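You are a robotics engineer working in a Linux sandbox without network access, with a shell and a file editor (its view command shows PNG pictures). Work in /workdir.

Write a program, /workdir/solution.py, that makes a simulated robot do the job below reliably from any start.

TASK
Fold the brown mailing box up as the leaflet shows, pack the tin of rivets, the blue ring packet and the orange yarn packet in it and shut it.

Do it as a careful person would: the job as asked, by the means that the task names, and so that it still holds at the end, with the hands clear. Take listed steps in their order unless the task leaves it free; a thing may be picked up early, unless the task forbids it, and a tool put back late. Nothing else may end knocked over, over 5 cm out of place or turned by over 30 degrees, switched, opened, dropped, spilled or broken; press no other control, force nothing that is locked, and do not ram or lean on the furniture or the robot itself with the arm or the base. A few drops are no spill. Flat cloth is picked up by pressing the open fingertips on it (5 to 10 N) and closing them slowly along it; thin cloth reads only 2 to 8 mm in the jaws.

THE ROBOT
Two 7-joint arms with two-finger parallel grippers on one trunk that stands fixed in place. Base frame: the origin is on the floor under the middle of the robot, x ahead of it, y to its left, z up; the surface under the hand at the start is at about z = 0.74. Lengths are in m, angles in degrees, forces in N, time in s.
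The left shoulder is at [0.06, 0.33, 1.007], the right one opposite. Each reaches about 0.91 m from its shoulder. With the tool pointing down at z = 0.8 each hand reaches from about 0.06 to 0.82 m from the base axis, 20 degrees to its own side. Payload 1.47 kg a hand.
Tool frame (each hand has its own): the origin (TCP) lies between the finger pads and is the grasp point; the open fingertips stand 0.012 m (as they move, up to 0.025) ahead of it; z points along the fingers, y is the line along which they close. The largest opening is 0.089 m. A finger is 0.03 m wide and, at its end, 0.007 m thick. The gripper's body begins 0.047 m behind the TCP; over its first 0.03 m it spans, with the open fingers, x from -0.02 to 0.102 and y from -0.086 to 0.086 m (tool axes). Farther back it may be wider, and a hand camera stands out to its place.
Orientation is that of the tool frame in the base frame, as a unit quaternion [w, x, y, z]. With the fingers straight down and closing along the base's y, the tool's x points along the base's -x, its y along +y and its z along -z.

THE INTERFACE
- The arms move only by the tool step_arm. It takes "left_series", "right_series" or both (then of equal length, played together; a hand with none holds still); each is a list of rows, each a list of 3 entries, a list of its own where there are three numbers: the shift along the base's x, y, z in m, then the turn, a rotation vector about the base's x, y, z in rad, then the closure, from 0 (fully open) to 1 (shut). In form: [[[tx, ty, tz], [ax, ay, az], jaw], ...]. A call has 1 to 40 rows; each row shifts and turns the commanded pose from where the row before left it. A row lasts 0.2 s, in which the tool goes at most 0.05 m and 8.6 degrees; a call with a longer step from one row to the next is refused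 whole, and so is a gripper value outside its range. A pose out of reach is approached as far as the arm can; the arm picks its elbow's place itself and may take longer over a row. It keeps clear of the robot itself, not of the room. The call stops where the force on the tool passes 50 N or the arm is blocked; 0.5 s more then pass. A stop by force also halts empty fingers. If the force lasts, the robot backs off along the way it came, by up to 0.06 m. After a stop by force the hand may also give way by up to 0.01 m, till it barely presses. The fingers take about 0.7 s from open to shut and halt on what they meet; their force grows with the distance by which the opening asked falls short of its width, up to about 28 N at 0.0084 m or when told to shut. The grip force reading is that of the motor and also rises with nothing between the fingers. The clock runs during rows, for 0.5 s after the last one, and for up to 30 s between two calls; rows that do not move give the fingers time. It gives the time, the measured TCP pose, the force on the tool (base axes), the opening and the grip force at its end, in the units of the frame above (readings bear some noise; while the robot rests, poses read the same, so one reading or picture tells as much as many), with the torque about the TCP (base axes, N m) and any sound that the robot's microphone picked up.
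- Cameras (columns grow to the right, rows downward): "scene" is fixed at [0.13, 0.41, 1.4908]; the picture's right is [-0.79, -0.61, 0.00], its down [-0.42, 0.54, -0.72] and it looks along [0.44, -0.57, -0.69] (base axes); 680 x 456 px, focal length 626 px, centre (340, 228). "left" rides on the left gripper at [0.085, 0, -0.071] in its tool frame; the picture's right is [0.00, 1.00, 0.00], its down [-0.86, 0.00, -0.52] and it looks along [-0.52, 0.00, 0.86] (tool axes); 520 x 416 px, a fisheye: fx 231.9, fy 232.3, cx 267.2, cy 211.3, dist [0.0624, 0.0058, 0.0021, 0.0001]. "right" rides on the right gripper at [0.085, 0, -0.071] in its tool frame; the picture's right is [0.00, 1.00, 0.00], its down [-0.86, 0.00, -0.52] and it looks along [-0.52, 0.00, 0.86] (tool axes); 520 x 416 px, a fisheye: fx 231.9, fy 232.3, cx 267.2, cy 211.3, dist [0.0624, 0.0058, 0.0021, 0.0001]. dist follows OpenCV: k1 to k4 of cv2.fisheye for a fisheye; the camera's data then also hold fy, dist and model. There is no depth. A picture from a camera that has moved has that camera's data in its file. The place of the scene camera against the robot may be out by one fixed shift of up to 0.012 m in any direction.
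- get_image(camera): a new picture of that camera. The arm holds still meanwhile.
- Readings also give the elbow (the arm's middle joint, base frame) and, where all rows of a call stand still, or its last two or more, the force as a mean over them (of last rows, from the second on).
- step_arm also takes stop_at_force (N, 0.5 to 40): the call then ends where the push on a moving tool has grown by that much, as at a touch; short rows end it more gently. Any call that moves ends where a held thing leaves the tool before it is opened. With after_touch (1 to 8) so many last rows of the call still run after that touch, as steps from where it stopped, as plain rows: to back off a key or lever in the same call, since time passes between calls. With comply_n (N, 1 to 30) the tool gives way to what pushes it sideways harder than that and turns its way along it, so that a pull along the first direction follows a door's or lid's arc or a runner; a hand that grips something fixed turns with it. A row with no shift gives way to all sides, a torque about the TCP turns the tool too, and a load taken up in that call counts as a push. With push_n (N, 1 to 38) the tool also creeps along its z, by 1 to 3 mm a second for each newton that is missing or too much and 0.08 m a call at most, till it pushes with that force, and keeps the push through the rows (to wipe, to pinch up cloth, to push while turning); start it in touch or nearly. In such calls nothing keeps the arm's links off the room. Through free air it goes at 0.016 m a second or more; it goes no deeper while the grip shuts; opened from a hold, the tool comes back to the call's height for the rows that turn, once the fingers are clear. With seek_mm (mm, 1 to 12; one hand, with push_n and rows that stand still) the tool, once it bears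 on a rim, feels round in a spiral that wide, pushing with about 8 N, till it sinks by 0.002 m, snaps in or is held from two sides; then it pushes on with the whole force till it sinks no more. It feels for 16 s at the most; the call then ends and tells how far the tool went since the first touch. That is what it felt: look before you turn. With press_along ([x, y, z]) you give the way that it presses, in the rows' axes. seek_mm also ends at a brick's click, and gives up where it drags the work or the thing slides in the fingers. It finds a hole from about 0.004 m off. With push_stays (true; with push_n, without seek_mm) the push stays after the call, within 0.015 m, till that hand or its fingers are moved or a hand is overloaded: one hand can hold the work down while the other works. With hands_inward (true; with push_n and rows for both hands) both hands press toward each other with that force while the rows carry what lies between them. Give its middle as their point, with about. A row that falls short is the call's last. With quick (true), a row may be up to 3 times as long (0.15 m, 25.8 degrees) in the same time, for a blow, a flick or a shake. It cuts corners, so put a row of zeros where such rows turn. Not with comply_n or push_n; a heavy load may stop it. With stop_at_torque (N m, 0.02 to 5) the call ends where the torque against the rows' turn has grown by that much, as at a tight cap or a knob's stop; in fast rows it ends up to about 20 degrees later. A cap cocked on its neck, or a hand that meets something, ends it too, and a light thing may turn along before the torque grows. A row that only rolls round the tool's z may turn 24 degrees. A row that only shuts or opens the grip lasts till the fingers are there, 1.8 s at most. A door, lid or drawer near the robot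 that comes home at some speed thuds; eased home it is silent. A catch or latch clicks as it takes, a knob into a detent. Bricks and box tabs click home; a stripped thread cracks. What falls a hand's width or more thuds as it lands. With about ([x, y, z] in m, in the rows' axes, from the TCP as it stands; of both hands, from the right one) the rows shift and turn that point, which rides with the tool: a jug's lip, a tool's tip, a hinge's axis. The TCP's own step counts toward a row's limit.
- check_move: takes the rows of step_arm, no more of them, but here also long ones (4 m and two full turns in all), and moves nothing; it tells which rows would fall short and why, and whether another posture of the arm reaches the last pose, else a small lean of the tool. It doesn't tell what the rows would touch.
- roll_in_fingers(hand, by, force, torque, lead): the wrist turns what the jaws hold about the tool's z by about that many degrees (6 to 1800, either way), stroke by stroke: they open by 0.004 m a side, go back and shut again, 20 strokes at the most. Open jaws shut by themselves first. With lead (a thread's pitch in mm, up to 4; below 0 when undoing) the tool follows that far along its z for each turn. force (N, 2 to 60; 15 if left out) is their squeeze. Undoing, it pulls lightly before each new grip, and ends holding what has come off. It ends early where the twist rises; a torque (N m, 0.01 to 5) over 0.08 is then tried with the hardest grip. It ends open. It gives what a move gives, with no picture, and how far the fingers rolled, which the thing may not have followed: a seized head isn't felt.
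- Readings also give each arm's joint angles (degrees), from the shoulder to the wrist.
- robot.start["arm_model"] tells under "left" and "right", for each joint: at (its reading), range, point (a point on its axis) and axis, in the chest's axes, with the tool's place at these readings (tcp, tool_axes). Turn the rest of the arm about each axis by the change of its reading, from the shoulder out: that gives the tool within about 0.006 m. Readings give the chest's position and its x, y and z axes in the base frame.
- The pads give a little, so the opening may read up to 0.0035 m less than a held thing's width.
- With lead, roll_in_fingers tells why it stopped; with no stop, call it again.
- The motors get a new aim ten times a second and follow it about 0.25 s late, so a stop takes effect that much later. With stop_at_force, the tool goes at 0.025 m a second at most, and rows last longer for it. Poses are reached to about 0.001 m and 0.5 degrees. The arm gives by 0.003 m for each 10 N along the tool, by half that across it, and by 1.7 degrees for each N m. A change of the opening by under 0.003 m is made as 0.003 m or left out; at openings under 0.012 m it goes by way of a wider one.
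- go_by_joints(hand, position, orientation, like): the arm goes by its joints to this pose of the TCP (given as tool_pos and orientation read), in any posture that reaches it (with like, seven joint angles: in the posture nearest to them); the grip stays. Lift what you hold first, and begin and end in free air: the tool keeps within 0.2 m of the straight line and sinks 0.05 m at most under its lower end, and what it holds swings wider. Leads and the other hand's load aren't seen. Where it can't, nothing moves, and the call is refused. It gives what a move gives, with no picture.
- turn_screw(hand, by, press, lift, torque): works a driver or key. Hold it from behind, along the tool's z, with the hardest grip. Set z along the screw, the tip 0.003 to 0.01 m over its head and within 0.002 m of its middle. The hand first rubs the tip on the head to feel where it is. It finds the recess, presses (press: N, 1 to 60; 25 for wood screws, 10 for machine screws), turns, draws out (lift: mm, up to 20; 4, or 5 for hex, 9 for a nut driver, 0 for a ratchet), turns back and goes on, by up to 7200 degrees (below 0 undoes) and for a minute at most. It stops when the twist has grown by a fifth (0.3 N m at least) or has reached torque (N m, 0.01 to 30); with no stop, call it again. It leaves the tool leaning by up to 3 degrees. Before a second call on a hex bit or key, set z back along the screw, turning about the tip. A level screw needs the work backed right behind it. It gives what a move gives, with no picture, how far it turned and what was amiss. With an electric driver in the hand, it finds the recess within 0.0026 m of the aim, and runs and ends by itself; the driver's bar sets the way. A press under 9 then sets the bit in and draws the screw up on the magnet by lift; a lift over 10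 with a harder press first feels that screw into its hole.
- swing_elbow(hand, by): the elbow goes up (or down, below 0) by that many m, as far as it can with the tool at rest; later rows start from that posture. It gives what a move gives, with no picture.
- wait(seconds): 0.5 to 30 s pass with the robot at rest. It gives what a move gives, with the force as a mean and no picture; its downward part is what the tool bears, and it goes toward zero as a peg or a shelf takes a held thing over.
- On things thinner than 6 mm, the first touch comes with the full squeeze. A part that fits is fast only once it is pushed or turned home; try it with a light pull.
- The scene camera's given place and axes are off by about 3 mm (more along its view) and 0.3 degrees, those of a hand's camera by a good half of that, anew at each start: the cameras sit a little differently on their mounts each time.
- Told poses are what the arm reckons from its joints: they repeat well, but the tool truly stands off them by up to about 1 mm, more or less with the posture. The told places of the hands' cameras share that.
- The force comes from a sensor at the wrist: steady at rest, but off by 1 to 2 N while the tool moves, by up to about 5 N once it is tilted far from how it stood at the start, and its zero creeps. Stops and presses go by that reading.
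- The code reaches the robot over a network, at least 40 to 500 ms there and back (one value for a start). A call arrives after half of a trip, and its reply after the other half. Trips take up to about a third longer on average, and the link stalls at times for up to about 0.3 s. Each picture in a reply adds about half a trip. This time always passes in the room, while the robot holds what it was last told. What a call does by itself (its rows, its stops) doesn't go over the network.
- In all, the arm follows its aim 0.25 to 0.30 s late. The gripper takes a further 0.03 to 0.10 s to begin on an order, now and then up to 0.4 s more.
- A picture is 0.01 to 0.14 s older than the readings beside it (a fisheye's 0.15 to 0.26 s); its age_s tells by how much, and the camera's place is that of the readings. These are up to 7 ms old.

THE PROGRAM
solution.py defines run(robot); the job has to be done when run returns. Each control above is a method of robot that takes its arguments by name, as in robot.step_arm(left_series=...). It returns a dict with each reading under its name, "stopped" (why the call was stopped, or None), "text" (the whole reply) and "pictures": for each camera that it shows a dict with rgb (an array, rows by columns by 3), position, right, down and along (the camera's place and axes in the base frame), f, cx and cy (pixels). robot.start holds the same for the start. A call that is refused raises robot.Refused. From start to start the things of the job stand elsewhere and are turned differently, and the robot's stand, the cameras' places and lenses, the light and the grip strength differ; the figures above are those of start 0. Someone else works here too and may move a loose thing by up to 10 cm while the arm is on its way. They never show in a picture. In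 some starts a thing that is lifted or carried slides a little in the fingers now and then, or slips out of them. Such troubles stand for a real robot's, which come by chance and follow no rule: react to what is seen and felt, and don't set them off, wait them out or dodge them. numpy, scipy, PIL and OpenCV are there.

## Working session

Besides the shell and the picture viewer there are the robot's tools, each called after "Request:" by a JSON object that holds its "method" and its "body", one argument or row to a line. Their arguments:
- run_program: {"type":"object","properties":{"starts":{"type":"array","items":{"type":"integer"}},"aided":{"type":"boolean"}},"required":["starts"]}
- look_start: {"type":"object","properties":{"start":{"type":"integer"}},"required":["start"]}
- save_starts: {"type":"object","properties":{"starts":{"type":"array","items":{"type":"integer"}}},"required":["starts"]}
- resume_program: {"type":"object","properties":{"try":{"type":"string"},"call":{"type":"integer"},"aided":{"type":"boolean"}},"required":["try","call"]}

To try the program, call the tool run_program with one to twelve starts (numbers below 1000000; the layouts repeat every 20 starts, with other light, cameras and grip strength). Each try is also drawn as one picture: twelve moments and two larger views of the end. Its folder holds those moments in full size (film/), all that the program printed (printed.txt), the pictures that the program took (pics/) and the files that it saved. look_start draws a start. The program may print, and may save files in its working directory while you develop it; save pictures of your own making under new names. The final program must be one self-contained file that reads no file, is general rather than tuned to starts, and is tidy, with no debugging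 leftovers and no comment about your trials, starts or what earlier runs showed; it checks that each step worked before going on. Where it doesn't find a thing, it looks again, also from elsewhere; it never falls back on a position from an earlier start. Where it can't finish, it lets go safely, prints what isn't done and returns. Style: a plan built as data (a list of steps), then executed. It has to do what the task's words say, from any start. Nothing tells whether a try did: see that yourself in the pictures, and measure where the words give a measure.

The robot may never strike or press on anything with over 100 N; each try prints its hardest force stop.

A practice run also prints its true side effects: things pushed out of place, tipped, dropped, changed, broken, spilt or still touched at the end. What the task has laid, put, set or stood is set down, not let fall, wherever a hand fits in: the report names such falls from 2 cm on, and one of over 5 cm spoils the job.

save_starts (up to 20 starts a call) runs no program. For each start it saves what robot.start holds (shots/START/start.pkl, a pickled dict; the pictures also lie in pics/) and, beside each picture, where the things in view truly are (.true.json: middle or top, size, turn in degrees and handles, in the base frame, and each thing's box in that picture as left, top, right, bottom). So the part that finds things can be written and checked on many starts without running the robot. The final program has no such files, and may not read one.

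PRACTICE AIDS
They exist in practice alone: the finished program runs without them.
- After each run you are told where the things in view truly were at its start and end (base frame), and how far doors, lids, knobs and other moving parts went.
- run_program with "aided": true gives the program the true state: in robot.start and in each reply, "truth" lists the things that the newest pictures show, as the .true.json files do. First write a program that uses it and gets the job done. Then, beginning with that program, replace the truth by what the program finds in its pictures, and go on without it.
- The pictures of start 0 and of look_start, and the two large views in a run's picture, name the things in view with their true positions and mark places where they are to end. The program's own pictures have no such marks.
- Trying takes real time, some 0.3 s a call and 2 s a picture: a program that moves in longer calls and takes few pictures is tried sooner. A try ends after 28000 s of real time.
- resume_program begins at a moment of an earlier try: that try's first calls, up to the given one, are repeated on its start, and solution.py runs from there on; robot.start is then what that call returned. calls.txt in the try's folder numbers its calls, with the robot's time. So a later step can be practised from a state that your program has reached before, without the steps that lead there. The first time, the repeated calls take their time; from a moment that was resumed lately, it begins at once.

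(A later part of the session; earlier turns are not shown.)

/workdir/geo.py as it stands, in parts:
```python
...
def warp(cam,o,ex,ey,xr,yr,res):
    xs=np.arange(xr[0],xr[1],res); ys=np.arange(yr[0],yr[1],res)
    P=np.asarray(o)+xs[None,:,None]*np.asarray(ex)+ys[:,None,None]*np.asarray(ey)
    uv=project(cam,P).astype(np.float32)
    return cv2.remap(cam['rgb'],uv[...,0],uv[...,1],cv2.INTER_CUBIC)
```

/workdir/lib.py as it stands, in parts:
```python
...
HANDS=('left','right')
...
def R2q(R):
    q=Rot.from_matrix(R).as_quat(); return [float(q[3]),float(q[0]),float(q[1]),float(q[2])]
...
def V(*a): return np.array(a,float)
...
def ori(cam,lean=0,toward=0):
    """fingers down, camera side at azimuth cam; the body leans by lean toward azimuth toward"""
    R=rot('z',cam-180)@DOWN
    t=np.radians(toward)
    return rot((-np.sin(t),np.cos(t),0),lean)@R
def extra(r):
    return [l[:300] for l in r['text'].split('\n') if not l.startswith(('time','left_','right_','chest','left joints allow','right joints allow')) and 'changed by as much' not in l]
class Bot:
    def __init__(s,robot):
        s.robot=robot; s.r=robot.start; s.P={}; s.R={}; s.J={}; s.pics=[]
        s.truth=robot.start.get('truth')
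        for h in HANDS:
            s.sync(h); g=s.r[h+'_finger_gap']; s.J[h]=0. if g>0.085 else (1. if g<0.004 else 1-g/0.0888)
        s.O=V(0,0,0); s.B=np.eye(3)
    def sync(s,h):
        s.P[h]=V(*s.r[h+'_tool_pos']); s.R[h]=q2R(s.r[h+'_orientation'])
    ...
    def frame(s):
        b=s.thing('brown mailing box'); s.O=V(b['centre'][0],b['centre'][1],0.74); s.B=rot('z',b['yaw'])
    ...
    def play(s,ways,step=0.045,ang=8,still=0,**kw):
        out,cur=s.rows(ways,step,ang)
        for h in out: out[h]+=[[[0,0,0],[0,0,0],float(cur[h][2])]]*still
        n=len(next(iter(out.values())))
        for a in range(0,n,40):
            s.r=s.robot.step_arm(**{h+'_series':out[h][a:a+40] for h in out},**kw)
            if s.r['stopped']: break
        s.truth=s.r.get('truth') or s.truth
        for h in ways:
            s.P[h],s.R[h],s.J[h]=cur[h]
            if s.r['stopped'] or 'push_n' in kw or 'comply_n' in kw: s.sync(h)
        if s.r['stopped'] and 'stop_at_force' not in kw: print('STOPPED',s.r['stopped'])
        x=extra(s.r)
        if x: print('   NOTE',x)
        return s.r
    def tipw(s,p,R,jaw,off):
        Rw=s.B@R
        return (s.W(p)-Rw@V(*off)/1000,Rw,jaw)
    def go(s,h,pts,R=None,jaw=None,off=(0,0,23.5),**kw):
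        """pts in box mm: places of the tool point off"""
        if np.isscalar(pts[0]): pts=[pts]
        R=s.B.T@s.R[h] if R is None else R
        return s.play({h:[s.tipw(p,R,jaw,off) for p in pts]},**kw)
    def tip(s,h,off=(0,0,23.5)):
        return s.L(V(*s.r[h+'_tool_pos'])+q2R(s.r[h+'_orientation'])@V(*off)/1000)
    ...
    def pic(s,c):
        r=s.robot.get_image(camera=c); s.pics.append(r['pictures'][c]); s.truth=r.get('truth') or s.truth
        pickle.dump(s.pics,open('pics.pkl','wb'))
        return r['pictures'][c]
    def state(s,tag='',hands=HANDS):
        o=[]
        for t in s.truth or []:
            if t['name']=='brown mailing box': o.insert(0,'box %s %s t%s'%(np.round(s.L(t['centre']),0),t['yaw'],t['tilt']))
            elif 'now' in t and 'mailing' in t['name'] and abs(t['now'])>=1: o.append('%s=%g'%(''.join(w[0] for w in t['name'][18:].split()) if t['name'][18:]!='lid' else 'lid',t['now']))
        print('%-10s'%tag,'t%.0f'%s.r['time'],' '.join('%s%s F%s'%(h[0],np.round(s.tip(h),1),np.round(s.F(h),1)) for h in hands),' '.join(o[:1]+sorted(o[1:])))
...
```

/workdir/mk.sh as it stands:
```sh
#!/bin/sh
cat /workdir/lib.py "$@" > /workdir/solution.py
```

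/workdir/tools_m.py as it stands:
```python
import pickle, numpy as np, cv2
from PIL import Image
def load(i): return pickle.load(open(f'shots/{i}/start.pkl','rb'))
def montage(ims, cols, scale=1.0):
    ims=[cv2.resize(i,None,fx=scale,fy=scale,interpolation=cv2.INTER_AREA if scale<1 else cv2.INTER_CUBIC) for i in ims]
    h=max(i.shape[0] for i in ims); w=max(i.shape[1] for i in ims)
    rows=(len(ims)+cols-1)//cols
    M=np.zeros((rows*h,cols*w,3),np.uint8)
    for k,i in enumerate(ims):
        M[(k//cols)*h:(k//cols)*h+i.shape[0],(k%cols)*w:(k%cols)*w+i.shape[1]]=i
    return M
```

Request:
{"method": "run_program", "body": {
  "starts": [14],
  "aided": true
}}

```text
start 14: the program ran to its end; ended at 40 s after 20 calls; force stops 1, the hardest at 56 N; side effects: none; picture: runs/004_start14/film.png
truly, at the start (base frame, m): brown mailing box middle [0.496, -0.154, 0.741], turned -180.0 degrees; tin of rivets middle [0.502, 0.196, 0.754], turned -89.0 degrees; brown mailing box inside top [0.496, -0.156, 0.743], turned -180.0 degrees; blue ring packet middle [0.582, 0.197, 0.754], turned -89.0 degrees; orange yarn packet middle [0.66, 0.198, 0.754], turned -89.0 degrees; brown mailing box right side middle [0.397, -0.155, 0.741], turned to -0.0 degrees (shut 90.0, open 0.0); brown mailing box right back ear middle [0.398, -0.253, 0.741], turned to 0.0 degrees (shut 90.0, open 0.0); brown mailing box back wall middle [0.497, -0.253, 0.741], turned to -0.0 degrees (shut 90.0, open 0.0); brown mailing box right front ear middle [0.396, -0.053, 0.741], turned to -0.0 degrees (shut 90.0, open 0.0); brown mailing box front wall middle [0.496, -0.055, 0.741], turned to -0.0 degrees (shut 90.0, open 0.0); brown mailing box wall top middle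 [0.495, -0.029, 0.741], turned to -0.0 degrees (shut 90.0, open 0.0); brown mailing box left side middle [0.595, -0.153, 0.741], turned to -0.0 degrees (shut 90.0, open 0.0); brown mailing box right lid wing middle [0.408, -0.351, 0.741], turned to 0.0 degrees (shut 90.0, open 0.0); brown mailing box inner wall middle [0.495, -0.003, 0.741], turned to 0.0 degrees (shut 90.0, open 0.0); brown mailing box left back ear middle [0.596, -0.252, 0.741], turned to 0.0 degrees (shut 90.0, open 0.0); brown mailing box lid middle [0.497, -0.347, 0.741], turned to 0.0 degrees (shut 90.0, open 0.0)
truly, at the end (base frame, m): brown mailing box middle [0.496, -0.154, 0.741], turned -180.0 degrees; tin of rivets middle [0.502, 0.196, 0.754], turned -89.0 degrees; brown mailing box inside top [0.496, -0.156, 0.743], turned -180.0 degrees; blue ring packet middle [0.582, 0.197, 0.754], turned -89.0 degrees; orange yarn packet middle [0.66, 0.198, 0.754], turned -89.0 degrees; brown mailing box back wall middle [0.497, -0.253, 0.741], turned to -0.0 degrees (shut 90.0, open 0.0); brown mailing box front wall middle [0.496, -0.055, 0.741], turned to -0.0 degrees (shut 90.0, open 0.0); brown mailing box left side middle [0.595, -0.153, 0.741], turned to -0.0 degrees (shut 90.0, open 0.0); brown mailing box left back ear middle [0.596, -0.252, 0.741], turned to 0.0 degrees (shut 90.0, open 0.0); brown mailing box right side middle [0.397, -0.155, 0.741], turned to -0.0 degrees (shut 90.0, open 0.0); brown mailing box wall top middle [0.495, -0.029, 0.741], turned to -0.0 degrees (shut 90.0, open 0.0); brown mailing box right back ear middle [0.398, -0.253, 0.741], turned to 0.0 degrees (shut 90.0, open 0.0); brown mailing box left front ear middle [0.595, -0.052, 0.741], turned to -0.0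 degrees (shut 90.0, open 0.0); brown mailing box inner wall middle [0.495, -0.003, 0.741], turned to 0.0 degrees (shut 90.0, open 0.0); brown mailing box right front ear middle [0.396, -0.053, 0.741], turned to -0.0 degrees (shut 90.0, open 0.0); brown mailing box lid middle [0.497, -0.347, 0.741], turned to 0.0 degrees (shut 90.0, open 0.0)
truly, parts that move: brown mailing box right side turns from 90 (shut) to 0 (open) degrees: -0 at the start, -0 to -0 on the way, -0 at the end; brown mailing box right back ear turns from 90 (shut) to 0 (open) degrees: 0 at the start, 0 to 0 on the way, 0 at the end; brown mailing box back wall turns from 90 (shut) to 0 (open) degrees: -0 at the start, -0 to -0 on the way, -0 at the end; brown mailing box right front ear turns from 90 (shut) to 0 (open) degrees: -0 at the start, -0 to -0 on the way, -0 at the end; brown mailing box front wall turns from 90 (shut) to 0 (open) degrees: -0 at the start, -0 to -0 on the way, -0 at the end; brown mailing box wall top turns from 90 (shut) to 0 (open) degrees: -0 at the start, -0 to -0 on the way, -0 at the end; brown mailing box left side turns from 90 (shut) to 0 (open) degrees: -0 at the start, -0 to -0 on the way, -0 at the end; brown mailing box right lid wing turns from 90 (shut) to 0 (open) degrees: 0 at the start, 0 to 0 on the way, 0 at the end
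 the other arm; short by 0.006 m and 0.0 degrees)']
near 0 15  t19 l[ -9.9 -42.6  49.5] F[  4.3 -49.3   0. ] r[-4.8 32.7 48.5] F[-5.2 49.6 -0.3] box [0. 0. 1.] -180.0 t0
STOPPED stopped in row 11 (right hand): the force on the tool passed its limit at 56 N (the readings are from after the stop) (hand on the other arm); the commanded pose is now the measured one
   NOTE ['stops so far: 1, the hardest at 56 N', 'stopped in row 11 (right hand): the force on the tool passed its limit at 56 N (the readings are from after the stop) (hand on the other arm); the commanded pose is now the measured one']
near 0 30  t24 l[ -0.9 -27.3  49.7] F[ 0.4 -0.4 -0.3] r[-5.5 34.8 48. ] F[-0.7 -0.1 -0.1] box [0. 0. 1.] -180.0 t0
   NOTE ['stops so far: 1, the hardest at 56 N']
   NOTE ['stops so far: 1, the hardest at 56 N']
near 0 45  t30 l[  1.5 -20.1  50.4] F[ 0.6  0.5 -0.5] r[-5.7 34.9 47.9] F[-0.3  0.  -0.6] box [0. 0. 1.] -180.0 t0
   NOTE ['left hand out of reach, approached as far as the arm can: row 11 (row 11: joint 7 at its end (1 is at the shoulder); short by 0.014 m and 7.0 degrees)', 'stops so far: 1, the hardest at 56 N']
   NOTE ['left hand out of reach, approached as far as the arm can: row 9 (row 9: joint 1 at its end (1 is at the shoulder); short by 0.013 m and 0.0 degrees)', 'stops so far: 1, the hardest at 56 N']
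near -90 0 t35 l[ -1.9 -25.5  48.9] F[  2.6 -18.9   0.2] r[-7.5 46.7 48.6] F[-3.2 19.  -0.6] box [0. 0. 1.] -180.0 t0
   NOTE ['left hand out of reach, approached as far as the arm can: row 2 (row 2: joint 7 at its end (1 is at the shoulder); short by 0.037 m and 4.0 degrees)', 'stops so far: 1, the hardest at 56 N']
   NOTE ['left hand out of reach, approached as far as the arm can: row 3 (row 3: joint 1, 7 at its end (1 is at the shoulder); short by 0.006 m and 0.0 degrees)', 'stops so far: 1, the hardest at 56 N']
near -90 15 t38 l[ -2.1 -21.9  49.1] F[  1.  -23.3   0.3] r[-7.7 49.4 48.5] F[-1.9 23.6 -0.7] box [0. 0. 1.] -180.0 t0
   NOTE ['left hand out of reach, approached as far as the arm can: row 1 (row 1: joint 7 at its end (1 is at the shoulder); short by 0.021 m and 3.0 degrees)', 'stops so far: 1, the hardest at 56 N']
   NOTE ['left hand out of reach, approached as far as the arm can: row 2 (row 2: joint 1, 7 at its end (1 is at the shoulder); short by 0.006 m and 0.0 degrees)', 'stops so far: 1, the hardest at 56 N']
near -90 30 t40 l[ -2.5 -12.8  49.2] F[ -0.  -27.8   0.6] r[-6.8 51.8 48.1] F[ 0.  27.9 -0.7] box [0. 0. 1.] -180.0 t0
```

```bash
cd /workdir; head -48 runs/004_start14/printed.txt | cut -c1-450; python3 -c "import mujoco" ; which gcc g++ cc; python3 -m pip list 2>/dev/null | head -30
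```

```text
left hand would fall short: row 10, 11, 12, 13, 14, 15 (row 10: joint 7 at its end (1 is at the shoulder); short by 0.011 m and 2.0 degrees; another posture of the arm reaches the last pose)
   NOTE ['left hand out of reach, approached as far as the arm can: row 10 (row 10: joint 7 at its end (1 is at the shoulder); short by 0.011 m and 2.0 degrees)']
above      t6 l[  -7.1 -118.2  141.7] F[-0.  -0.1  0. ] r[144.5  30.4  30.1] F[-0.1 -0.1  0.2] box [0. 0. 1.] -180.0 t0
time: 5.8
left_tool_pos: [0.5047, -0.0276, 0.9037]
left_orientation: [0.077, 0.581, 0.793, -0.164]
left_wrist_force: [0.0, 0.1, 0.0]
left_wrist_torque: [-0.02, -0.02, 0.0]
left_finger_gap: 0.0
left_finger_force: 23.4
left_joint angles: [157.3, -105.8, -62.1, 103.0, -91.2, 101.1, -175.5]
left_elbow: [0.344, 0.398, 0.9511]
left hand out of reach, approached as far as the arm can: row 10 (row 10: joint 7 at its end (1 is at the shoulder); short by 0.011 m and 2.0 degrees)
right_tool_pos: [0.3515, -0.1843, 0.7936]
right_orientation: [-0.001, 0.0, 1.0, -0.002]
right_wrist_force: [0.1, 0.1, 0.2]
right_wrist_torque: [-0.01, 0.02, 0.0]
right_finger_gap: 0.0
right_finger_force: 22.6
right_joint angles: [85.3, -13.0, -62.6, 157.2, -23.0, 31.1, -136.7]
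right_elbow: [0.1032, -0.3762, 1.2981]
left joints allow a turn about the tool's z of: [0.0, -350.0]
chest position: [-0.0001, 0.0, 1.0072]
chest axes: [[1.0, 0.0, 0.0], [0.0, 1.0, 0.0], [0.0, 0.0, 1.0]]
x          t9 l[  -3.7 -319.2  250.8] F[-0.1 -0.3 -0.3] r[144.6  30.2  30.1] F[-0.1 -0.1  0. ] box [0. 0. 1.] -180.0 t0
time: 8.8
left_tool_pos: [0.5009, 0.1634, 1.0142]
left_orientation: [-0.019, -0.149, 0.988, 0.041]
left_wrist_force: [0.1, 0.3, -0.3]
left_wrist_torque: [-0.04, 0.0, 0.0]
left_finger_gap: 0.0
left_finger_force: 22.7
left_joint angles: [141.7, -76.8, -61.4, 99.1, -69.6, 120.2, -93.8]
left_elbow: [0.3079, 0.4671, 1.0979]
right_tool_pos: [0.3514, -0.1842, 0.7936]
right_orientation: [-0.001, 0.0, 1.0, -0.001]
right_wrist_force: [0.1, 0.1, 0.0]
right_wrist_torque: [-0.01, 0.01, 0.0]
right_finger_gap: 0.0
right_finger_force: 22.1
right_joint angles: [85.3, -13.1, -62.6, 157.2, -23.0, 31.1, -136.7]
right_elbow: [0.1032, -0.3762, 1.2981]
left joints allow a turn about the tool's z of: [80.0, -310.0]
chest position: [-0.0, 0.0, 1.0072]
chest axes: [[1.0, 0.0, -0.0001], [0.0, 1.0, 0.0], [0.0001, 0.0, 1.0]]
   NOTE ['left hand out of reach, approached as far as the arm can: row 11 (row 11: the arm would meet the other arm; short by 0.008 m and 0.0 degrees)']
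near 0 0   t14 l[  26.  -107.1  181. ] F[ 0.1  0.1 -0.3] r[-0.3 -0.  50.2] F[-0.2  0.2 -0.5] box [0. 0. 1.] -180.0 t0
   NOTE ['left hand out of reach, approached as far as the arm can: row 11 (row 11: the arm would meet the other arm; short by 0.006 m and 0.0 degrees)']which: no gcc in (/usr/local/sbin:/usr/local/bin:/usr/sbin:/usr/bin:/sbin:/bin)
which: no g++ in (/usr/local/sbin:/usr/local/bin:/usr/sbin:/usr/bin:/sbin:/bin)
which: no cc in (/usr/local/sbin:/usr/local/bin:/usr/sbin:/usr/bin:/sbin:/bin)
```

```bash
cd /workdir; python3 -c "
from tools_m import *; from geo import *
ims=[]
for i in range(20):
    s=load(i); res=0.003
    im=warp(s['pictures']['right'],(0,0,0.74),(0,-1,0),(-1,0,0),(-0.5,0.75),(-1.1,-0.1),res)
    im2=warp(s['pictures']['left'],(0,0,0.74),(0,-1,0),(-1,0,0),(-0.5,0.75),(-1.1,-0.1),res)
    k=int((0.5-(s['left_tool_pos'][1]+s['right_tool_pos'][1])/2)/res)
    im[:,:k]=im2[:,:k]
    for x in np.arange(0.2,1.01,0.1):
        for y in np.arange(-0.7,0.5,0.1):
            cv2.circle(im,(int((0.5-y)/res),int((1.1-x)/res)),2 if abs(y)<0.01 or abs(x-0.5)<0.01 else 1,(255,0,0),-1)
    cv2.putText(im,str(i),(5,20),0,0.7,(0,255,0),2)
    ims.append(im)
Image.fromarray(montage(ims,4)).save('v/a.png')
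"
```

```text
(no output)
```

View /workdir/v/a.png

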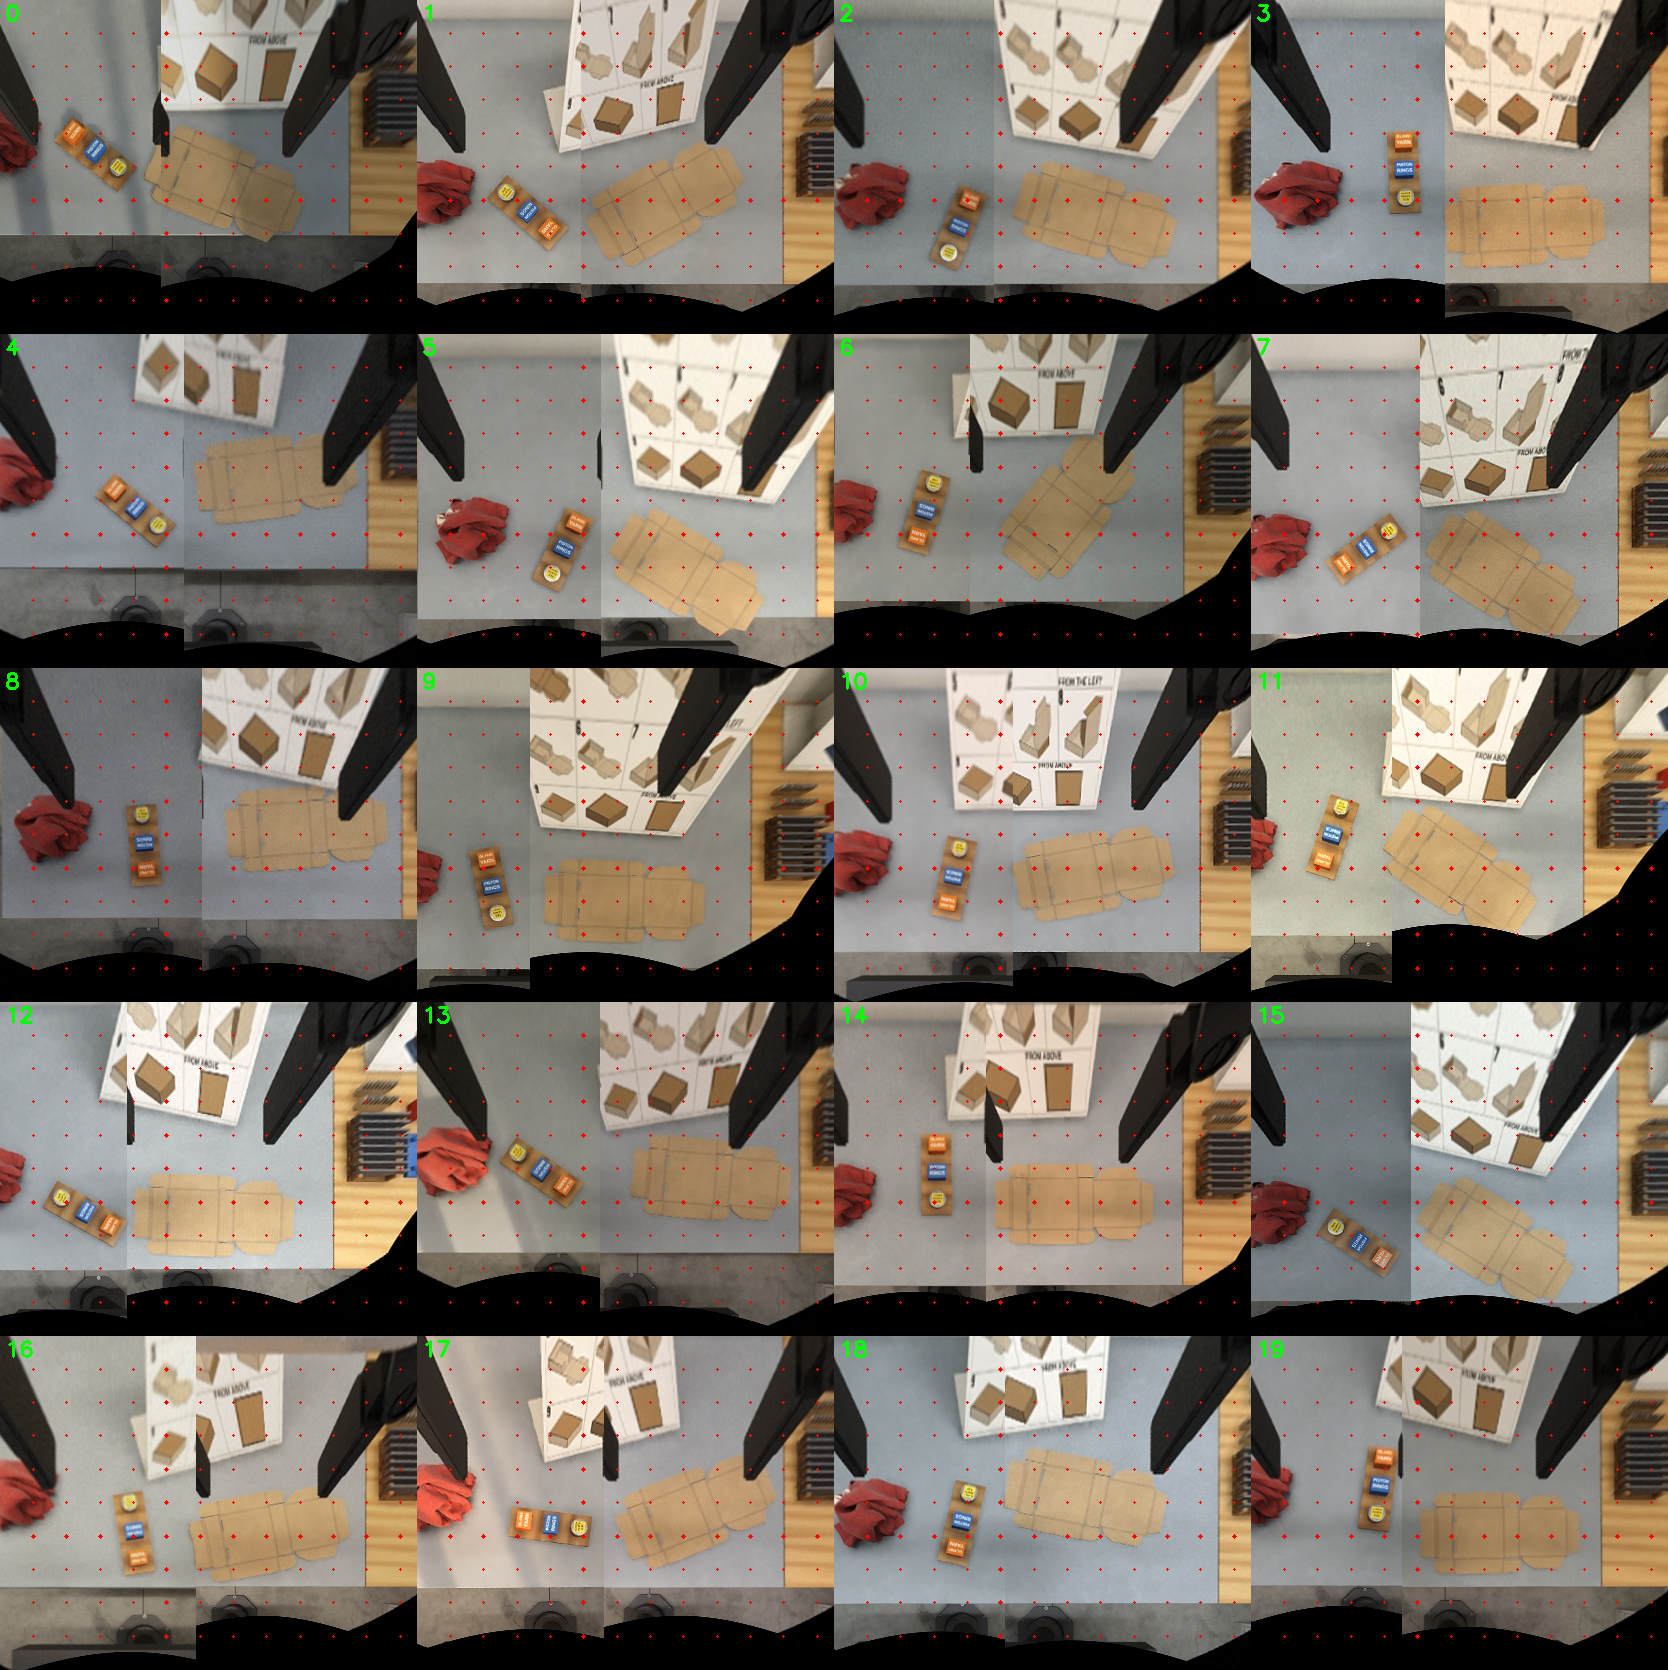

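```bash
cd /workdir; python3 - <<'E'
s=open('lib.py').read()
s=s.replace("class Bot:","""class Kin:
    def __init__(s,m,chest=(0,0,1.007)):
        s.q0=np.array(m['at']); s.lim=np.array(m['range']); s.pt=np.array(m['point'])+chest
        s.ax=np.array(m['axis']); s.ax/=np.linalg.norm(s.ax,axis=1)[:,None]
        s.tcp=np.array(m['tcp'])+chest; s.Rt=Rot.from_matrix(np.array(m['tool_axes']).T).as_matrix()
    def fk(s,q):
        Rs=Rot.from_rotvec(s.ax*np.radians(q-s.q0)[:,None]).as_matrix()
        R=np.eye(3); t=np.zeros(3); P=np.zeros((7,3)); A=np.zeros((7,3))
        for i in range(7):
            P[i]=R@s.pt[i]+t; A[i]=R@s.ax[i]
            R=R@Rs[i]; t=P[i]-R@s.pt[i]
        return R@s.tcp+t,R@s.Rt,P,A
    def ik(s,p,R,q,it=60):
        q=np.array(q,float)
        for _ in range(it):
            p1,R1,P,A=s.fk(q)
            e=np.r_[p-p1,0.3*Rot.from_matrix(R@R1.T).as_rotvec()]
            if np.linalg.norm(e)<2e-4: break
            J=np.vstack([np.cross(A,p1-P).T,0.3*A.T])
            d=np.degrees(J.T@np.linalg.solve(J@J.T+1e-4*np.eye(6),e))
            q=np.clip(q+d*min(1,15/np.abs(d).max()),s.lim[:,0],s.lim[:,1])
        return q,np.linalg.norm(e)
    def natural(s,p,R,h):
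        sg=1 if h=='right' else -1
        w=p-R[:,2]*0.25; az=np.degrees(np.arctan2(w[1]-s.pt[0][1],w[0]-s.pt[0][0]))*sg
        best=None
        for j7 in (-120,0,120):
            q,e=s.ik(p,R,[az,10,0,90,0,80,j7])
            c=e*1e5*(e>5e-4)+abs(q[2])+abs(q[4])*0.5+3*max(0,abs(q[6])-150)
            if best is None or c<best[0]: best=(c,q,e)
        return best[1],best[2]
class Bot:""")
s=s.replace("""        s.O=V(0,0,0)""","""        try: am=robot.start['arm_model']
        except KeyError: am=pickle.load(open('/workdir/shots/0/start.pkl','rb'))['arm_model']
        s.K={h:Kin(am[h]) for h in HANDS}
        s.O=V(0,0,0)""")
s=s.replace("if s.r['stopped'] or 'push_n' in kw or 'comply_n' in kw: s.sync(h)","if s.r['stopped'] or 'push_n' in kw or 'comply_n' in kw or h+' hand out of reach' in s.r['text']: s.sync(h)")
s=s.replace("    def tip(s,h","""    def jump(s,h,p,R,off=(0,0,23.5)):
        pw,Rw,_=s.tipw(p,R,0,off); q,e=s.K[h].natural(pw,Rw,h)
        s.r=s.robot.go_by_joints(hand=h,position=[float(x) for x in pw],orientation=R2q(Rw),like=[float(x) for x in q])
        s.P[h],s.R[h]=pw,Rw; s.truth=s.r.get('truth') or s.truth
        print('jump',h,np.round(q),'%.4f'%e,s.r[h+'_joint angles'],extra(s.r))
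    def tip(s,h""")
s=s.replace("'left joints allow',","'stops so far','left joints allow',")
open('lib.py','w').write(s)
E
cat > e1.py <<'E'
def run(robot):
    b=Bot(robot); b.frame()
    b.jump('right',(150,30,150),ori(0))
    b.go('right',(150,30,30),ori(0),1)
    Rh=ori(0,25,-110)
    b.jump('left',(-30,-100,150),Rh)
    b.go('left',[(-30,-40,120),(-30,-40,12)],Rh,1); b.state('above'); print(b.r['left_joint angles'],b.r['right_joint angles'])
    r=b.go('left',(-30,-40,-5),stop_at_force=12,step=0.002); b.state('hold'); print(r['stopped'])
    b.pic('scene')
    b.go('right',(145,30,5))
    r=b.go('right',(145,30,-3),stop_at_force=2,step=0.001); b.state('table')
    z=b.tip('right')[2]+0.8
    b.go('right',(145,30,z)); b.state('up')
    r=b.go('right',(128,30,z),stop_at_force=4,step=0.001); b.state('edge')
    x0=b.tip('right')[0]-0.7
    for th in (5,10,20,30,45,60,75,90):
        t=np.radians(th)
        b.go('right',(x0-45*(1-np.cos(t)),30,z+min(45*np.sin(t),34)),step=0.003); b.state('arc%d'%th)
        if th in (20,60): b.pic('right')
    b.pic('scene')
    b.go('right',(x0,30,34),step=0.01,still=3); b.state('back')
    for x in (80,70,60,50):
        b.go('right',(x,30,30),step=0.01,still=2); b.state('over')
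        b.go('right',(x0,30,30),step=0.01,still=3); b.state('back')
    b.r=robot.wait(seconds=10); b.truth=b.r['truth']; b.state('waited')
    b.pic('scene')
E
./mk.sh e1.py
```

```text
(no output)
```

Request:
{"method": "run_program", "body": {
  "starts": [14],
  "aided": true
}}

```text
start 14: the program ran to its end; ended at 61 s after 32 calls; force stops 0; side effects: spares box is still touched; picture: runs/005_start14/film.png
truly, at the start (base frame, m): brown mailing box middle [0.496, -0.154, 0.741], turned -180.0 degrees; tin of rivets middle [0.502, 0.196, 0.754], turned -89.0 degrees; brown mailing box inside top [0.496, -0.156, 0.743], turned -180.0 degrees; blue ring packet middle [0.582, 0.197, 0.754], turned -89.0 degrees; orange yarn packet middle [0.66, 0.198, 0.754], turned -89.0 degrees; brown mailing box right side middle [0.397, -0.155, 0.741], turned to -0.0 degrees (shut 90.0, open 0.0); brown mailing box right back ear middle [0.398, -0.253, 0.741], turned to 0.0 degrees (shut 90.0, open 0.0); brown mailing box back wall middle [0.497, -0.253, 0.741], turned to -0.0 degrees (shut 90.0, open 0.0); brown mailing box right front ear middle [0.396, -0.053, 0.741], turned to -0.0 degrees (shut 90.0, open 0.0); brown mailing box front wall middle [0.496, -0.055, 0.741], turned to -0.0 degrees (shut 90.0, open 0.0); brown mailing box wall top middle [0.495, -0.029, 0.741], turned to -0.0 degrees (shut 90.0, open 0.0); brown mailing box left side middle [0.595, -0.153, 0.741], turned to -0.0 degrees (shut 90.0, open 0.0); brown mailing box right lid wing middle [0.408, -0.351, 0.741], turned to 0.0 degrees (shut 90.0, open 0.0); brown mailing box inner wall middle [0.495, -0.003, 0.741], turned to 0.0 degrees (shut 90.0, open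 0.0); brown mailing box left back ear middle [0.596, -0.252, 0.741], turned to 0.0 degrees (shut 90.0, open 0.0); brown mailing box lid middle [0.497, -0.347, 0.741], turned to 0.0 degrees (shut 90.0, open 0.0)
truly, at the end (base frame, m): brown mailing box middle [0.503, -0.154, 0.741], turned -179.0 degrees; tin of rivets middle [0.502, 0.196, 0.754], turned -89.0 degrees; brown mailing box inside top [0.503, -0.156, 0.743], turned -179.0 degrees; blue ring packet middle [0.582, 0.197, 0.754], turned -89.0 degrees; orange yarn packet middle [0.66, 0.198, 0.754], turned -89.0 degrees; brown mailing box front wall middle [0.501, -0.055, 0.741], turned to 0.0 degrees (shut 90.0, open 0.0); brown mailing box right side middle [0.404, -0.156, 0.742], turned to 0.2 degrees (shut 90.0, open 0.0); brown mailing box wall top middle [0.501, -0.029, 0.742], turned to -0.0 degrees (shut 90.0, open 0.0); brown mailing box left side middle [0.602, -0.153, 0.742], turned to 0.0 degrees (shut 90.0, open 0.0); brown mailing box left front ear middle [0.6, -0.051, 0.742], turned to 0.0 degrees (shut 90.0, open 0.0); brown mailing box right back ear middle [0.406, -0.255, 0.742], turned to 0.0 degrees (shut 90.0, open 0.0); brown mailing box inner wall middle [0.5, -0.004, 0.742], turned to -0.0 degrees (shut 90.0, open 0.0); brown mailing box right front ear middle [0.402, -0.054, 0.742], turned to 0.0 degrees (shut 90.0, open 0.0); brown mailing box back wall middle [0.505, -0.254, 0.741], turned to 0.0 degrees (shut 90.0, open 0.0); brown mailing box left back ear middle [0.603, -0.251, 0.742], turned to 0.0 degrees (shut 90.0, open 0.0); brown mailing box right lid wing middle [0.417, -0.352, 0.741], turned to -0.0 degrees (shut 90.0, open 0.0)
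truly, parts that move: brown mailing box right side turns from 90 (shut) to 0 (open) degrees: -0 at the start, -0 to 0.2 on the way, 0.2 at the end; brown mailing box right back ear turns from 90 (shut) to 0 (open) degrees: 0 at the start, 0 to 0 on the way, 0 at the end; brown mailing box back wall turns from 90 (shut) to 0 (open) degrees: -0 at the start, -0 to -0 on the way, 0 at the end; brown mailing box right front ear turns from 90 (shut) to 0 (open) degrees: -0 at the start, -0 to -0 on the way, 0 at the end; brown mailing box front wall turns from 90 (shut) to 0 (open) degrees: -0 at the start, -0 to -0 on the way, 0 at the end; brown mailing box wall top turns from 90 (shut) to 0 (open) degrees: -0 at the start, -0 to -0 on the way, -0 at the end; brown mailing box left side turns from 90 (shut) to 0 (open) degrees: -0 at the start, -0 to -0 on the way, 0 at the end; brown mailing box right lid wing turns from 90 (shut) to 0 (open) degrees: 0 at the start, 0 to 0 on the way, -0 at the end
the tool got
table      t12 l[-30.1 -40.2   6.5] F[-0.2  0.6  1.2] r[145.   30.2   1.1] F[0.  0.1 0.2] box [0. 0. 1.] -180.0 t0
up         t13 l[-30.1 -40.2   6.6] F[0.1 0.2 1.1] r[144.6  30.    2.2] F[-0.1  0.   0. ] box [0. 0. 1.] -180.0 t0
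edge       t17 l[-30.3 -40.4   6.6] F[-0.8  0.   1. ] r[128.7  29.7   2. ] F[ 1.3  0.7 -0.2] box [-7.  0.  2.] -179.0 t0
arc5       t18 l[-30.2 -40.3   6.6] F[-0.6  0.   1. ] r[128.7  29.5   5.7] F[-0.5 -0.1 -0.3] box [-7.  0.  1.] -179.0 t0
arc10      t20 l[-30.2 -40.3   6.6] F[-0.2 -0.1  1.1] r[127.4  29.5   9.3] F[ 0.   0.  -0.7] box [-7.  0.  1.] -179.0 t0
arc20      t21 l[-30.2 -40.3   6.6] F[-0.2  0.   1.1] r[126.3  30.2  16.8] F[-0.3 -0.2 -0.3] box [-7.  0.  1.] -179.0 t0
arc30      t22 l[-30.2 -40.3   6.6] F[ 0.1 -0.   1.1] r[122.4  30.   23.9] F[-0.2 -0.1 -0.3] box [-7.  0.  1.] -179.0 t0
arc45      t24 l[-30.2 -40.3   6.6] F[0.  0.1 1. ] r[115.1  30.4  33.6] F[-0.5 -0.1 -0.2] box [-7.  0.  1.] -179.0 t0
arc60      t25 l[-30.2 -40.3   6.6] F[0.2 0.1 1.1] r[106.3  30.1  35.8] F[-0.5 -0.2 -0.5] box [-7.  0.  1.] -179.0 t0
arc75      t27 l[-30.2 -40.3   6.6] F[0.  0.  0.9] r[95.3 30.2 35.2] F[-0.4 -0.4 -0.3] box [-7.  0.  1.] -179.0 t0
arc90      t28 l[-30.2 -40.3   6.6] F[-0.1  0.2  1. ] r[83.8 29.8 35.4] F[-0.1 -0.1 -0.3] box [-7.  0.  1.] -179.0 t0
back       t31 l[-30.2 -40.3   6.6] F[0.  0.1 1. ] r[128.8  30.1  33.7] F[-0.2  0.1 -0.5] box [-7.  0.  1.] -179.0 t0
over       t33 l[-30.2 -40.2   6.6] F[0.1 0.1 1. ] r[80.6 29.7 29.7] F[-0.3 -0.2 -0.4] box [-7.  0.  1.] -179.0 t0
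back       t35 l[-30.2 -40.3   6.6] F[-0.1  0.2  1. ] r[128.8  29.9  28.9] F[-0.4 -0.2 -0.3] box [-7.  0.  1.] -179.0 t0
over       t37 l[-30.1 -40.3   6.6] F[ 0.2 -0.   1.1] r[70.5 30.1 29.4] F[-0.1  0.  -0.1] box [-7.  0.  1.] -179.0 t0
back       t40 l[-30.2 -40.3   6.6] F[ 0.1 -0.   0.9] r[128.7  30.3  29. ] F[-0.4  0.  -0.6] box [-7.  0.  1.] -179.0 t0
over       t42 l[-30.2 -40.3   6.6] F[ 0.1 -0.   1.1] r[60.8 30.2 29.4] F[-0.3 -0.1  0. ] box [-7.  0.  1.] -179.0 t0
back       t45 l[-30.1 -40.3   6.6] F[0.  0.1 1.1] r[128.9  30.   29.4] F[-0.6 -0.2 -0.2] box [-7.  0.  1.] -179.0 t0
over       t47 l[-30.2 -40.2   6.6] F[0.  0.2 1.3] r[50.2 29.9 29.7] F[-0.2  0.  -0.1] box [-7.  0.  1.] -179.0 t0
back       t50 l[-30.2 -40.2   6.6] F[-0.1  0.1  1.1] r[128.9  29.6  29.2] F[-0.6  0.  -0.2] box [-7.  0.  1.] -179.0 t0
waited     t61 l[-30.2 -40.2   6.6] F[0.  0.2 1.1] r[128.9  29.6  29.2] F[-0.4  0.1 -0.1] box [-7.  0.  1.] -179.0 t0
```

```bash
cd /workdir; head -14 $(ls -d runs/*|tail -1)/printed.txt | cut -c1-300
```

```text
jump right [  28.  -26.   -1.  151.   -1.   55. -152.] 0.0000 [29.1, -25.7, -1.9, 150.9, -1.0, 54.9, -152.0] []
jump left [  17.   25.   16.   97.   22.   55. -161.] 0.0000 [16.3, 25.6, 17.3, 97.3, 20.9, 55.0, -160.0] []
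above      t7 l[-30.1 -39.7  12.2] F[ 0.   0.4 -0.2] r[150.2  30.   30. ] F[ 0.2  0.2 -0.3] box [0. 0. 1.] -180.0 t0
[21.5, 44.6, 18.8, 92.3, 17.7, 39.8, -158.8] [29.8, -7.4, -3.0, 158.8, -0.7, 28.8, -152.4]
hold       t10 l[-30.7 -39.7   6.6] F[-0.6  0.4  1.7] r[150.1  30.   29.9] F[-0.1  0.1 -0.1] box [-1.  1.  1.] -180.0 t0
stopped in row 9 (left hand): the force on the tool changed by as much as was asked; the commanded pose now lies on the row's line, as far along as the tool got
table      t12 l[-30.1 -40.2   6.5] F[-0.2  0.6  1.2] r[145.   30.2   1.1] F[0.  0.1 0.2] box [0. 0. 1.] -180.0 t0
up         t13 l[-30.1 -40.2   6.6] F[0.1 0.2 1.1] r[144.6  30.    2.2] F[-0.1  0.   0. ] box [0. 0. 1.] -180.0 t0
edge       t17 l[-30.3 -40.4   6.6] F[-0.8  0.   1. ] r[128.7  29.7   2. ] F[ 1.3  0.7 -0.2] box [-7.  0.  2.] -179.0 t0
arc5       t18 l[-30.2 -40.3   6.6] F[-0.6  0.   1. ] r[128.7  29.5   5.7] F[-0.5 -0.1 -0.3] box [-7.  0.  1.] -179.0 t0
arc10      t20 l[-30.2 -40.3   6.6] F[-0.2 -0.1  1.1] r[127.4  29.5   9.3] F[ 0.   0.  -0.7] box [-7.  0.  1.] -179.0 t0
arc20      t21 l[-30.2 -40.3   6.6] F[-0.2  0.   1.1] r[126.3  30.2  16.8] F[-0.3 -0.2 -0.3] box [-7.  0.  1.] -179.0 t0
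arc30      t22 l[-30.2 -40.3   6.6] F[ 0.1 -0.   1.1] r[122.4  30.   23.9] F[-0.2 -0.1 -0.3] box [-7.  0.  1.] -179.0 t0
arc45      t24 l[-30.2 -40.3   6.6] F[0.  0.1 1. ] r[115.1  30.4  33.6] F[-0.5 -0.1 -0.2] box [-7.  0.  1.] -179.0 t0
```

```bash
cd /workdir; sed -i 's/23\.5/24.3/g' lib.py; cat > e1.py <<'E'
def run(robot):
    b=Bot(robot); b.frame()
    b.jump('right',(150,30,150),ori(0))
    b.go('right',(150,30,30),ori(0),1)
    Rh=ori(0,25,-110)
    b.jump('left',(-30,-100,150),Rh)
    b.go('left',[(-30,-40,120),(-30,-40,8)],Rh,1); b.state('above')
    r=b.play({'left':[(b.P['left'],b.R['left'],1)]*3},push_n=18,push_stays=True,press_along=[0,0,-1]); b.state('hold')
    b.go('right',(145,30,4))
    r=b.go('right',(145,30,-3),stop_at_force=2,step=0.0005); b.state('table')
    z=b.tip('right')[2]+0.3
    b.go('right',(139,30,z)); b.state('up')
    x0=134
    b.go('right',(x0,30,z),step=0.001); b.state('edge')
    for th in (5,10,20,30,45,60,75,90):
        t=np.radians(th)
        b.go('right',(x0-45*(1-np.cos(t)),30,z+min(45*np.sin(t),34)),step=0.003); b.state('arc%d'%th)
        if th in (20,60): b.pic('right')
    b.pic('scene')
    b.go('right',(x0,30,34),step=0.01,still=3); b.state('back')
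    for x in (80,70,60,50):
        b.go('right',(x,30,30),step=0.01,still=2); b.state('over')
        b.go('right',(x0,30,30),step=0.01,still=3); b.state('back')
    b.r=robot.wait(seconds=10); b.truth=b.r['truth']; b.state('waited')
    b.pic('scene')
E
./mk.sh e1.py
```

```text
(no output)
```

Request:
{"method": "run_program", "body": {
  "starts": [14],
  "aided": true
}}

```text
start 14: the program ran to its end; ended at 60 s after 31 calls; force stops 0; side effects: spares box is still touched; picture: runs/006_start14/film.png
truly, at the start (base frame, m): brown mailing box middle [0.496, -0.154, 0.741], turned -180.0 degrees; tin of rivets middle [0.502, 0.196, 0.754], turned -89.0 degrees; brown mailing box inside top [0.496, -0.156, 0.743], turned -180.0 degrees; blue ring packet middle [0.582, 0.197, 0.754], turned -89.0 degrees; orange yarn packet middle [0.66, 0.198, 0.754], turned -89.0 degrees; brown mailing box right side middle [0.397, -0.155, 0.741], turned to -0.0 degrees (shut 90.0, open 0.0); brown mailing box right back ear middle [0.398, -0.253, 0.741], turned to 0.0 degrees (shut 90.0, open 0.0); brown mailing box back wall middle [0.497, -0.253, 0.741], turned to -0.0 degrees (shut 90.0, open 0.0); brown mailing box right front ear middle [0.396, -0.053, 0.741], turned to -0.0 degrees (shut 90.0, open 0.0); brown mailing box front wall middle [0.496, -0.055, 0.741], turned to -0.0 degrees (shut 90.0, open 0.0); brown mailing box wall top middle [0.495, -0.029, 0.741], turned to -0.0 degrees (shut 90.0, open 0.0); brown mailing box left side middle [0.595, -0.153, 0.741], turned to -0.0 degrees (shut 90.0, open 0.0); brown mailing box right lid wing middle [0.408, -0.351, 0.741], turned to 0.0 degrees (shut 90.0, open 0.0); brown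 mailing box inner wall middle [0.495, -0.003, 0.741], turned to 0.0 degrees (shut 90.0, open 0.0); brown mailing box left back ear middle [0.596, -0.252, 0.741], turned to 0.0 degrees (shut 90.0, open 0.0); brown mailing box lid middle [0.497, -0.347, 0.741], turned to 0.0 degrees (shut 90.0, open 0.0)
truly, at the end (base frame, m): brown mailing box middle [0.5, -0.157, 0.741], turned -180.0 degrees; tin of rivets middle [0.502, 0.196, 0.754], turned -89.0 degrees; brown mailing box inside top [0.5, -0.159, 0.743], turned -180.0 degrees; blue ring packet middle [0.582, 0.197, 0.754], turned -89.0 degrees; orange yarn packet middle [0.66, 0.198, 0.754], turned -89.0 degrees; brown mailing box front wall middle [0.499, -0.058, 0.741], turned to 0.0 degrees (shut 90.0, open 0.0); brown mailing box right side middle [0.4, -0.157, 0.742], turned to 1.3 degrees (shut 90.0, open 0.0); brown mailing box left side middle [0.599, -0.157, 0.741], turned to 0.1 degrees (shut 90.0, open 0.0); brown mailing box wall top middle [0.499, -0.032, 0.742], turned to -0.0 degrees (shut 90.0, open 0.0); brown mailing box left front ear middle [0.598, -0.055, 0.742], turned to 0.0 degrees (shut 90.0, open 0.0); brown mailing box right back ear middle [0.401, -0.256, 0.742], turned to 0.0 degrees (shut 90.0, open 0.0); brown mailing box inner wall middle [0.499, -0.006, 0.742], turned to -0.0 degrees (shut 90.0, open 0.0); brown mailing box right front ear middle [0.4, -0.055, 0.742], turned to -0.0 degrees (shut 90.0, open 0.0); brown mailing box back wall middle [0.5, -0.256, 0.741], turned to 0.0 degrees (shut 90.0, open 0.0); brown mailing box left back ear middle [0.599, -0.255, 0.742], turned to 0.0 degrees (shut 90.0, open 0.0); brown mailing box right lid wing middle [0.411, -0.353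, 0.742], turned to 0.0 degrees (shut 90.0, open 0.0)
truly, parts that move: brown mailing box right side turns from 90 (shut) to 0 (open) degrees: -0 at the start, -0 to 1.3 on the way, 1.3 at the end; brown mailing box right back ear turns from 90 (shut) to 0 (open) degrees: 0 at the start, 0 to 0 on the way, 0 at the end; brown mailing box back wall turns from 90 (shut) to 0 (open) degrees: -0 at the start, -0 to -0 on the way, 0 at the end; brown mailing box right front ear turns from 90 (shut) to 0 (open) degrees: -0 at the start, -0 to -0 on the way, -0 at the end; brown mailing box front wall turns from 90 (shut) to 0 (open) degrees: -0 at the start, -0 to -0 on the way, 0 at the end; brown mailing box wall top turns from 90 (shut) to 0 (open) degrees: -0 at the start, -0 to -0 on the way, -0 at the end; brown mailing box left side turns from 90 (shut) to 0 (open) degrees: -0 at the start, -0 to 0.1 on the way, 0.1 at the end; brown mailing box right lid wing turns from 90 (shut) to 0 (open) degrees: 0 at the start, 0 to 0 on the way, 0 at the end
4.7] F[ 5.5 -4.3 18.8] r[138.4  30.2   0.7] F[-0.4  0.2 -0.2] box [-2.  2.  1.] -180.0 t0
edge       t14 l[-32.7 -38.1   4.7] F[ 5.  -3.8 18.2] r[134.   30.3   0.7] F[ 0.2 -0.1 -0.2] box [-2.  2.  1.] -180.0 t0
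arc5       t16 l[-32.8 -38.    4.7] F[ 4.9 -3.6 18.3] r[133.5  30.1   4.6] F[-0.3  0.   0. ] box [-3.  2.  1.] -180.0 t0 rs=1.3
arc10      t17 l[-32.8 -38.    4.7] F[ 4.5 -3.4 17.7] r[132.6  29.5   8.6] F[-0.5  0.2  0. ] box [-3.  2.  1.] -180.0 t0 rs=1.3
arc20      t18 l[-32.9 -38.    4.7] F[ 4.5 -3.4 17.8] r[130.7  29.7  15.6] F[-0.1  0.1 -0.4] box [-3.  2.  1.] -180.0 t0 rs=1.3
arc30      t19 l[-32.9 -37.9   4.7] F[ 4.4 -3.2 17.8] r[126.7  30.2  23.3] F[-0.2  0.2 -0.2] box [-3.  2.  1.] -180.0 t0 rs=1.3
arc45      t21 l[-33.  -37.9   4.7] F[ 4.3 -3.  17.7] r[120.1  29.7  32.1] F[-0.2  0.1 -0.2] box [-3.  2.  1.] -180.0 t0 rs=1.3
arc60      t22 l[-33.  -37.8   4.7] F[ 4.  -3.  17.6] r[111.2  30.4  34. ] F[-0.1 -0.2 -0.3] box [-3.  2.  1.] -180.0 t0 rs=1.3
arc75      t24 l[-33.1 -37.8   4.7] F[ 3.9 -2.6 17.2] r[100.7  30.3  34.3] F[-0.4 -0.4 -0.1] box [-3.  2.  1.] -180.0 t0 rs=1.3
arc90      t25 l[-33.1 -37.7   4.7] F[ 3.9 -2.7 17.5] r[88.7 30.1 34. ] F[-0.4 -0.4 -0.5] box [-3.  2.  1.] -180.0 t0 rs=1.3
back       t28 l[-33.2 -37.9   4.5] F[ 3.8 -2.5 17.1] r[133.3  30.   33.4] F[-0.5 -0.2 -0.6] box [-3.  2.  1.] -180.0 t0 rs=1.3
over       t30 l[-33.3 -37.8   4.5] F[ 3.7 -2.4 17.1] r[80.1 29.7 29. ] F[-0.4 -0.2 -0.5] box [-3.  2.  1.] -180.0 t0 rs=1.3
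back       t32 l[-33.3 -37.8   4.5] F[ 3.5 -2.4 17.1] r[133.5  30.2  29.4] F[-0.5  0.1 -0.4] box [-3.  2.  1.] -180.0 t0 rs=1.3
over       t35 l[-33.4 -37.7   4.5] F[ 3.3 -2.1 17. ] r[69.9 30.4 29.4] F[-0.1 -0.1 -0.3] box [-3.  2.  1.] -180.0 t0 rs=1.3
back       t37 l[-33.4 -37.7   4.5] F[ 3.2 -2.1 16.9] r[133.5  30.   29.7] F[-0.4  0.2 -0.3] box [-3.  3.  1.] -180.0 t0 rs=1.3
over       t40 l[-33.5 -37.7   4.5] F[ 3.2 -2.  16.9] r[59.2 30.3 29. ] F[ 0.1 -0.  -0.2] box [-3.  3.  1.] -180.0 t0 rs=1.3
back       t43 l[-33.5 -37.6   4.5] F[ 3.  -1.9 16.7] r[133.3  30.1  29.5] F[-0.3  0.3 -0.3] box [-3.  3.  1.] -180.0 t0 rs=1.3
over       t46 l[-33.6 -37.6   4.5] F[ 2.9 -1.9 16.5] r[50.  30.2 29.3] F[-0.3  0.1 -0.2] box [-3.  3.  1.] -180.0 t0 rs=1.3
back       t49 l[-33.6 -37.5   4.3] F[ 4.5 -4.4 19.3] r[133.8  30.1  29.3] F[-0.6  0.1 -0.6] box [-3.  3.  1.] -180.0 t0 rs=1.3
waited     t59 l[-33.9 -36.9   4.5] F[ 3.2 -3.2 18.3] r[133.7  30.1  29.3] F[-0.5  0.2 -0.5] box [-4.  3.  1.] -180.0 t0 rs=1.3
```

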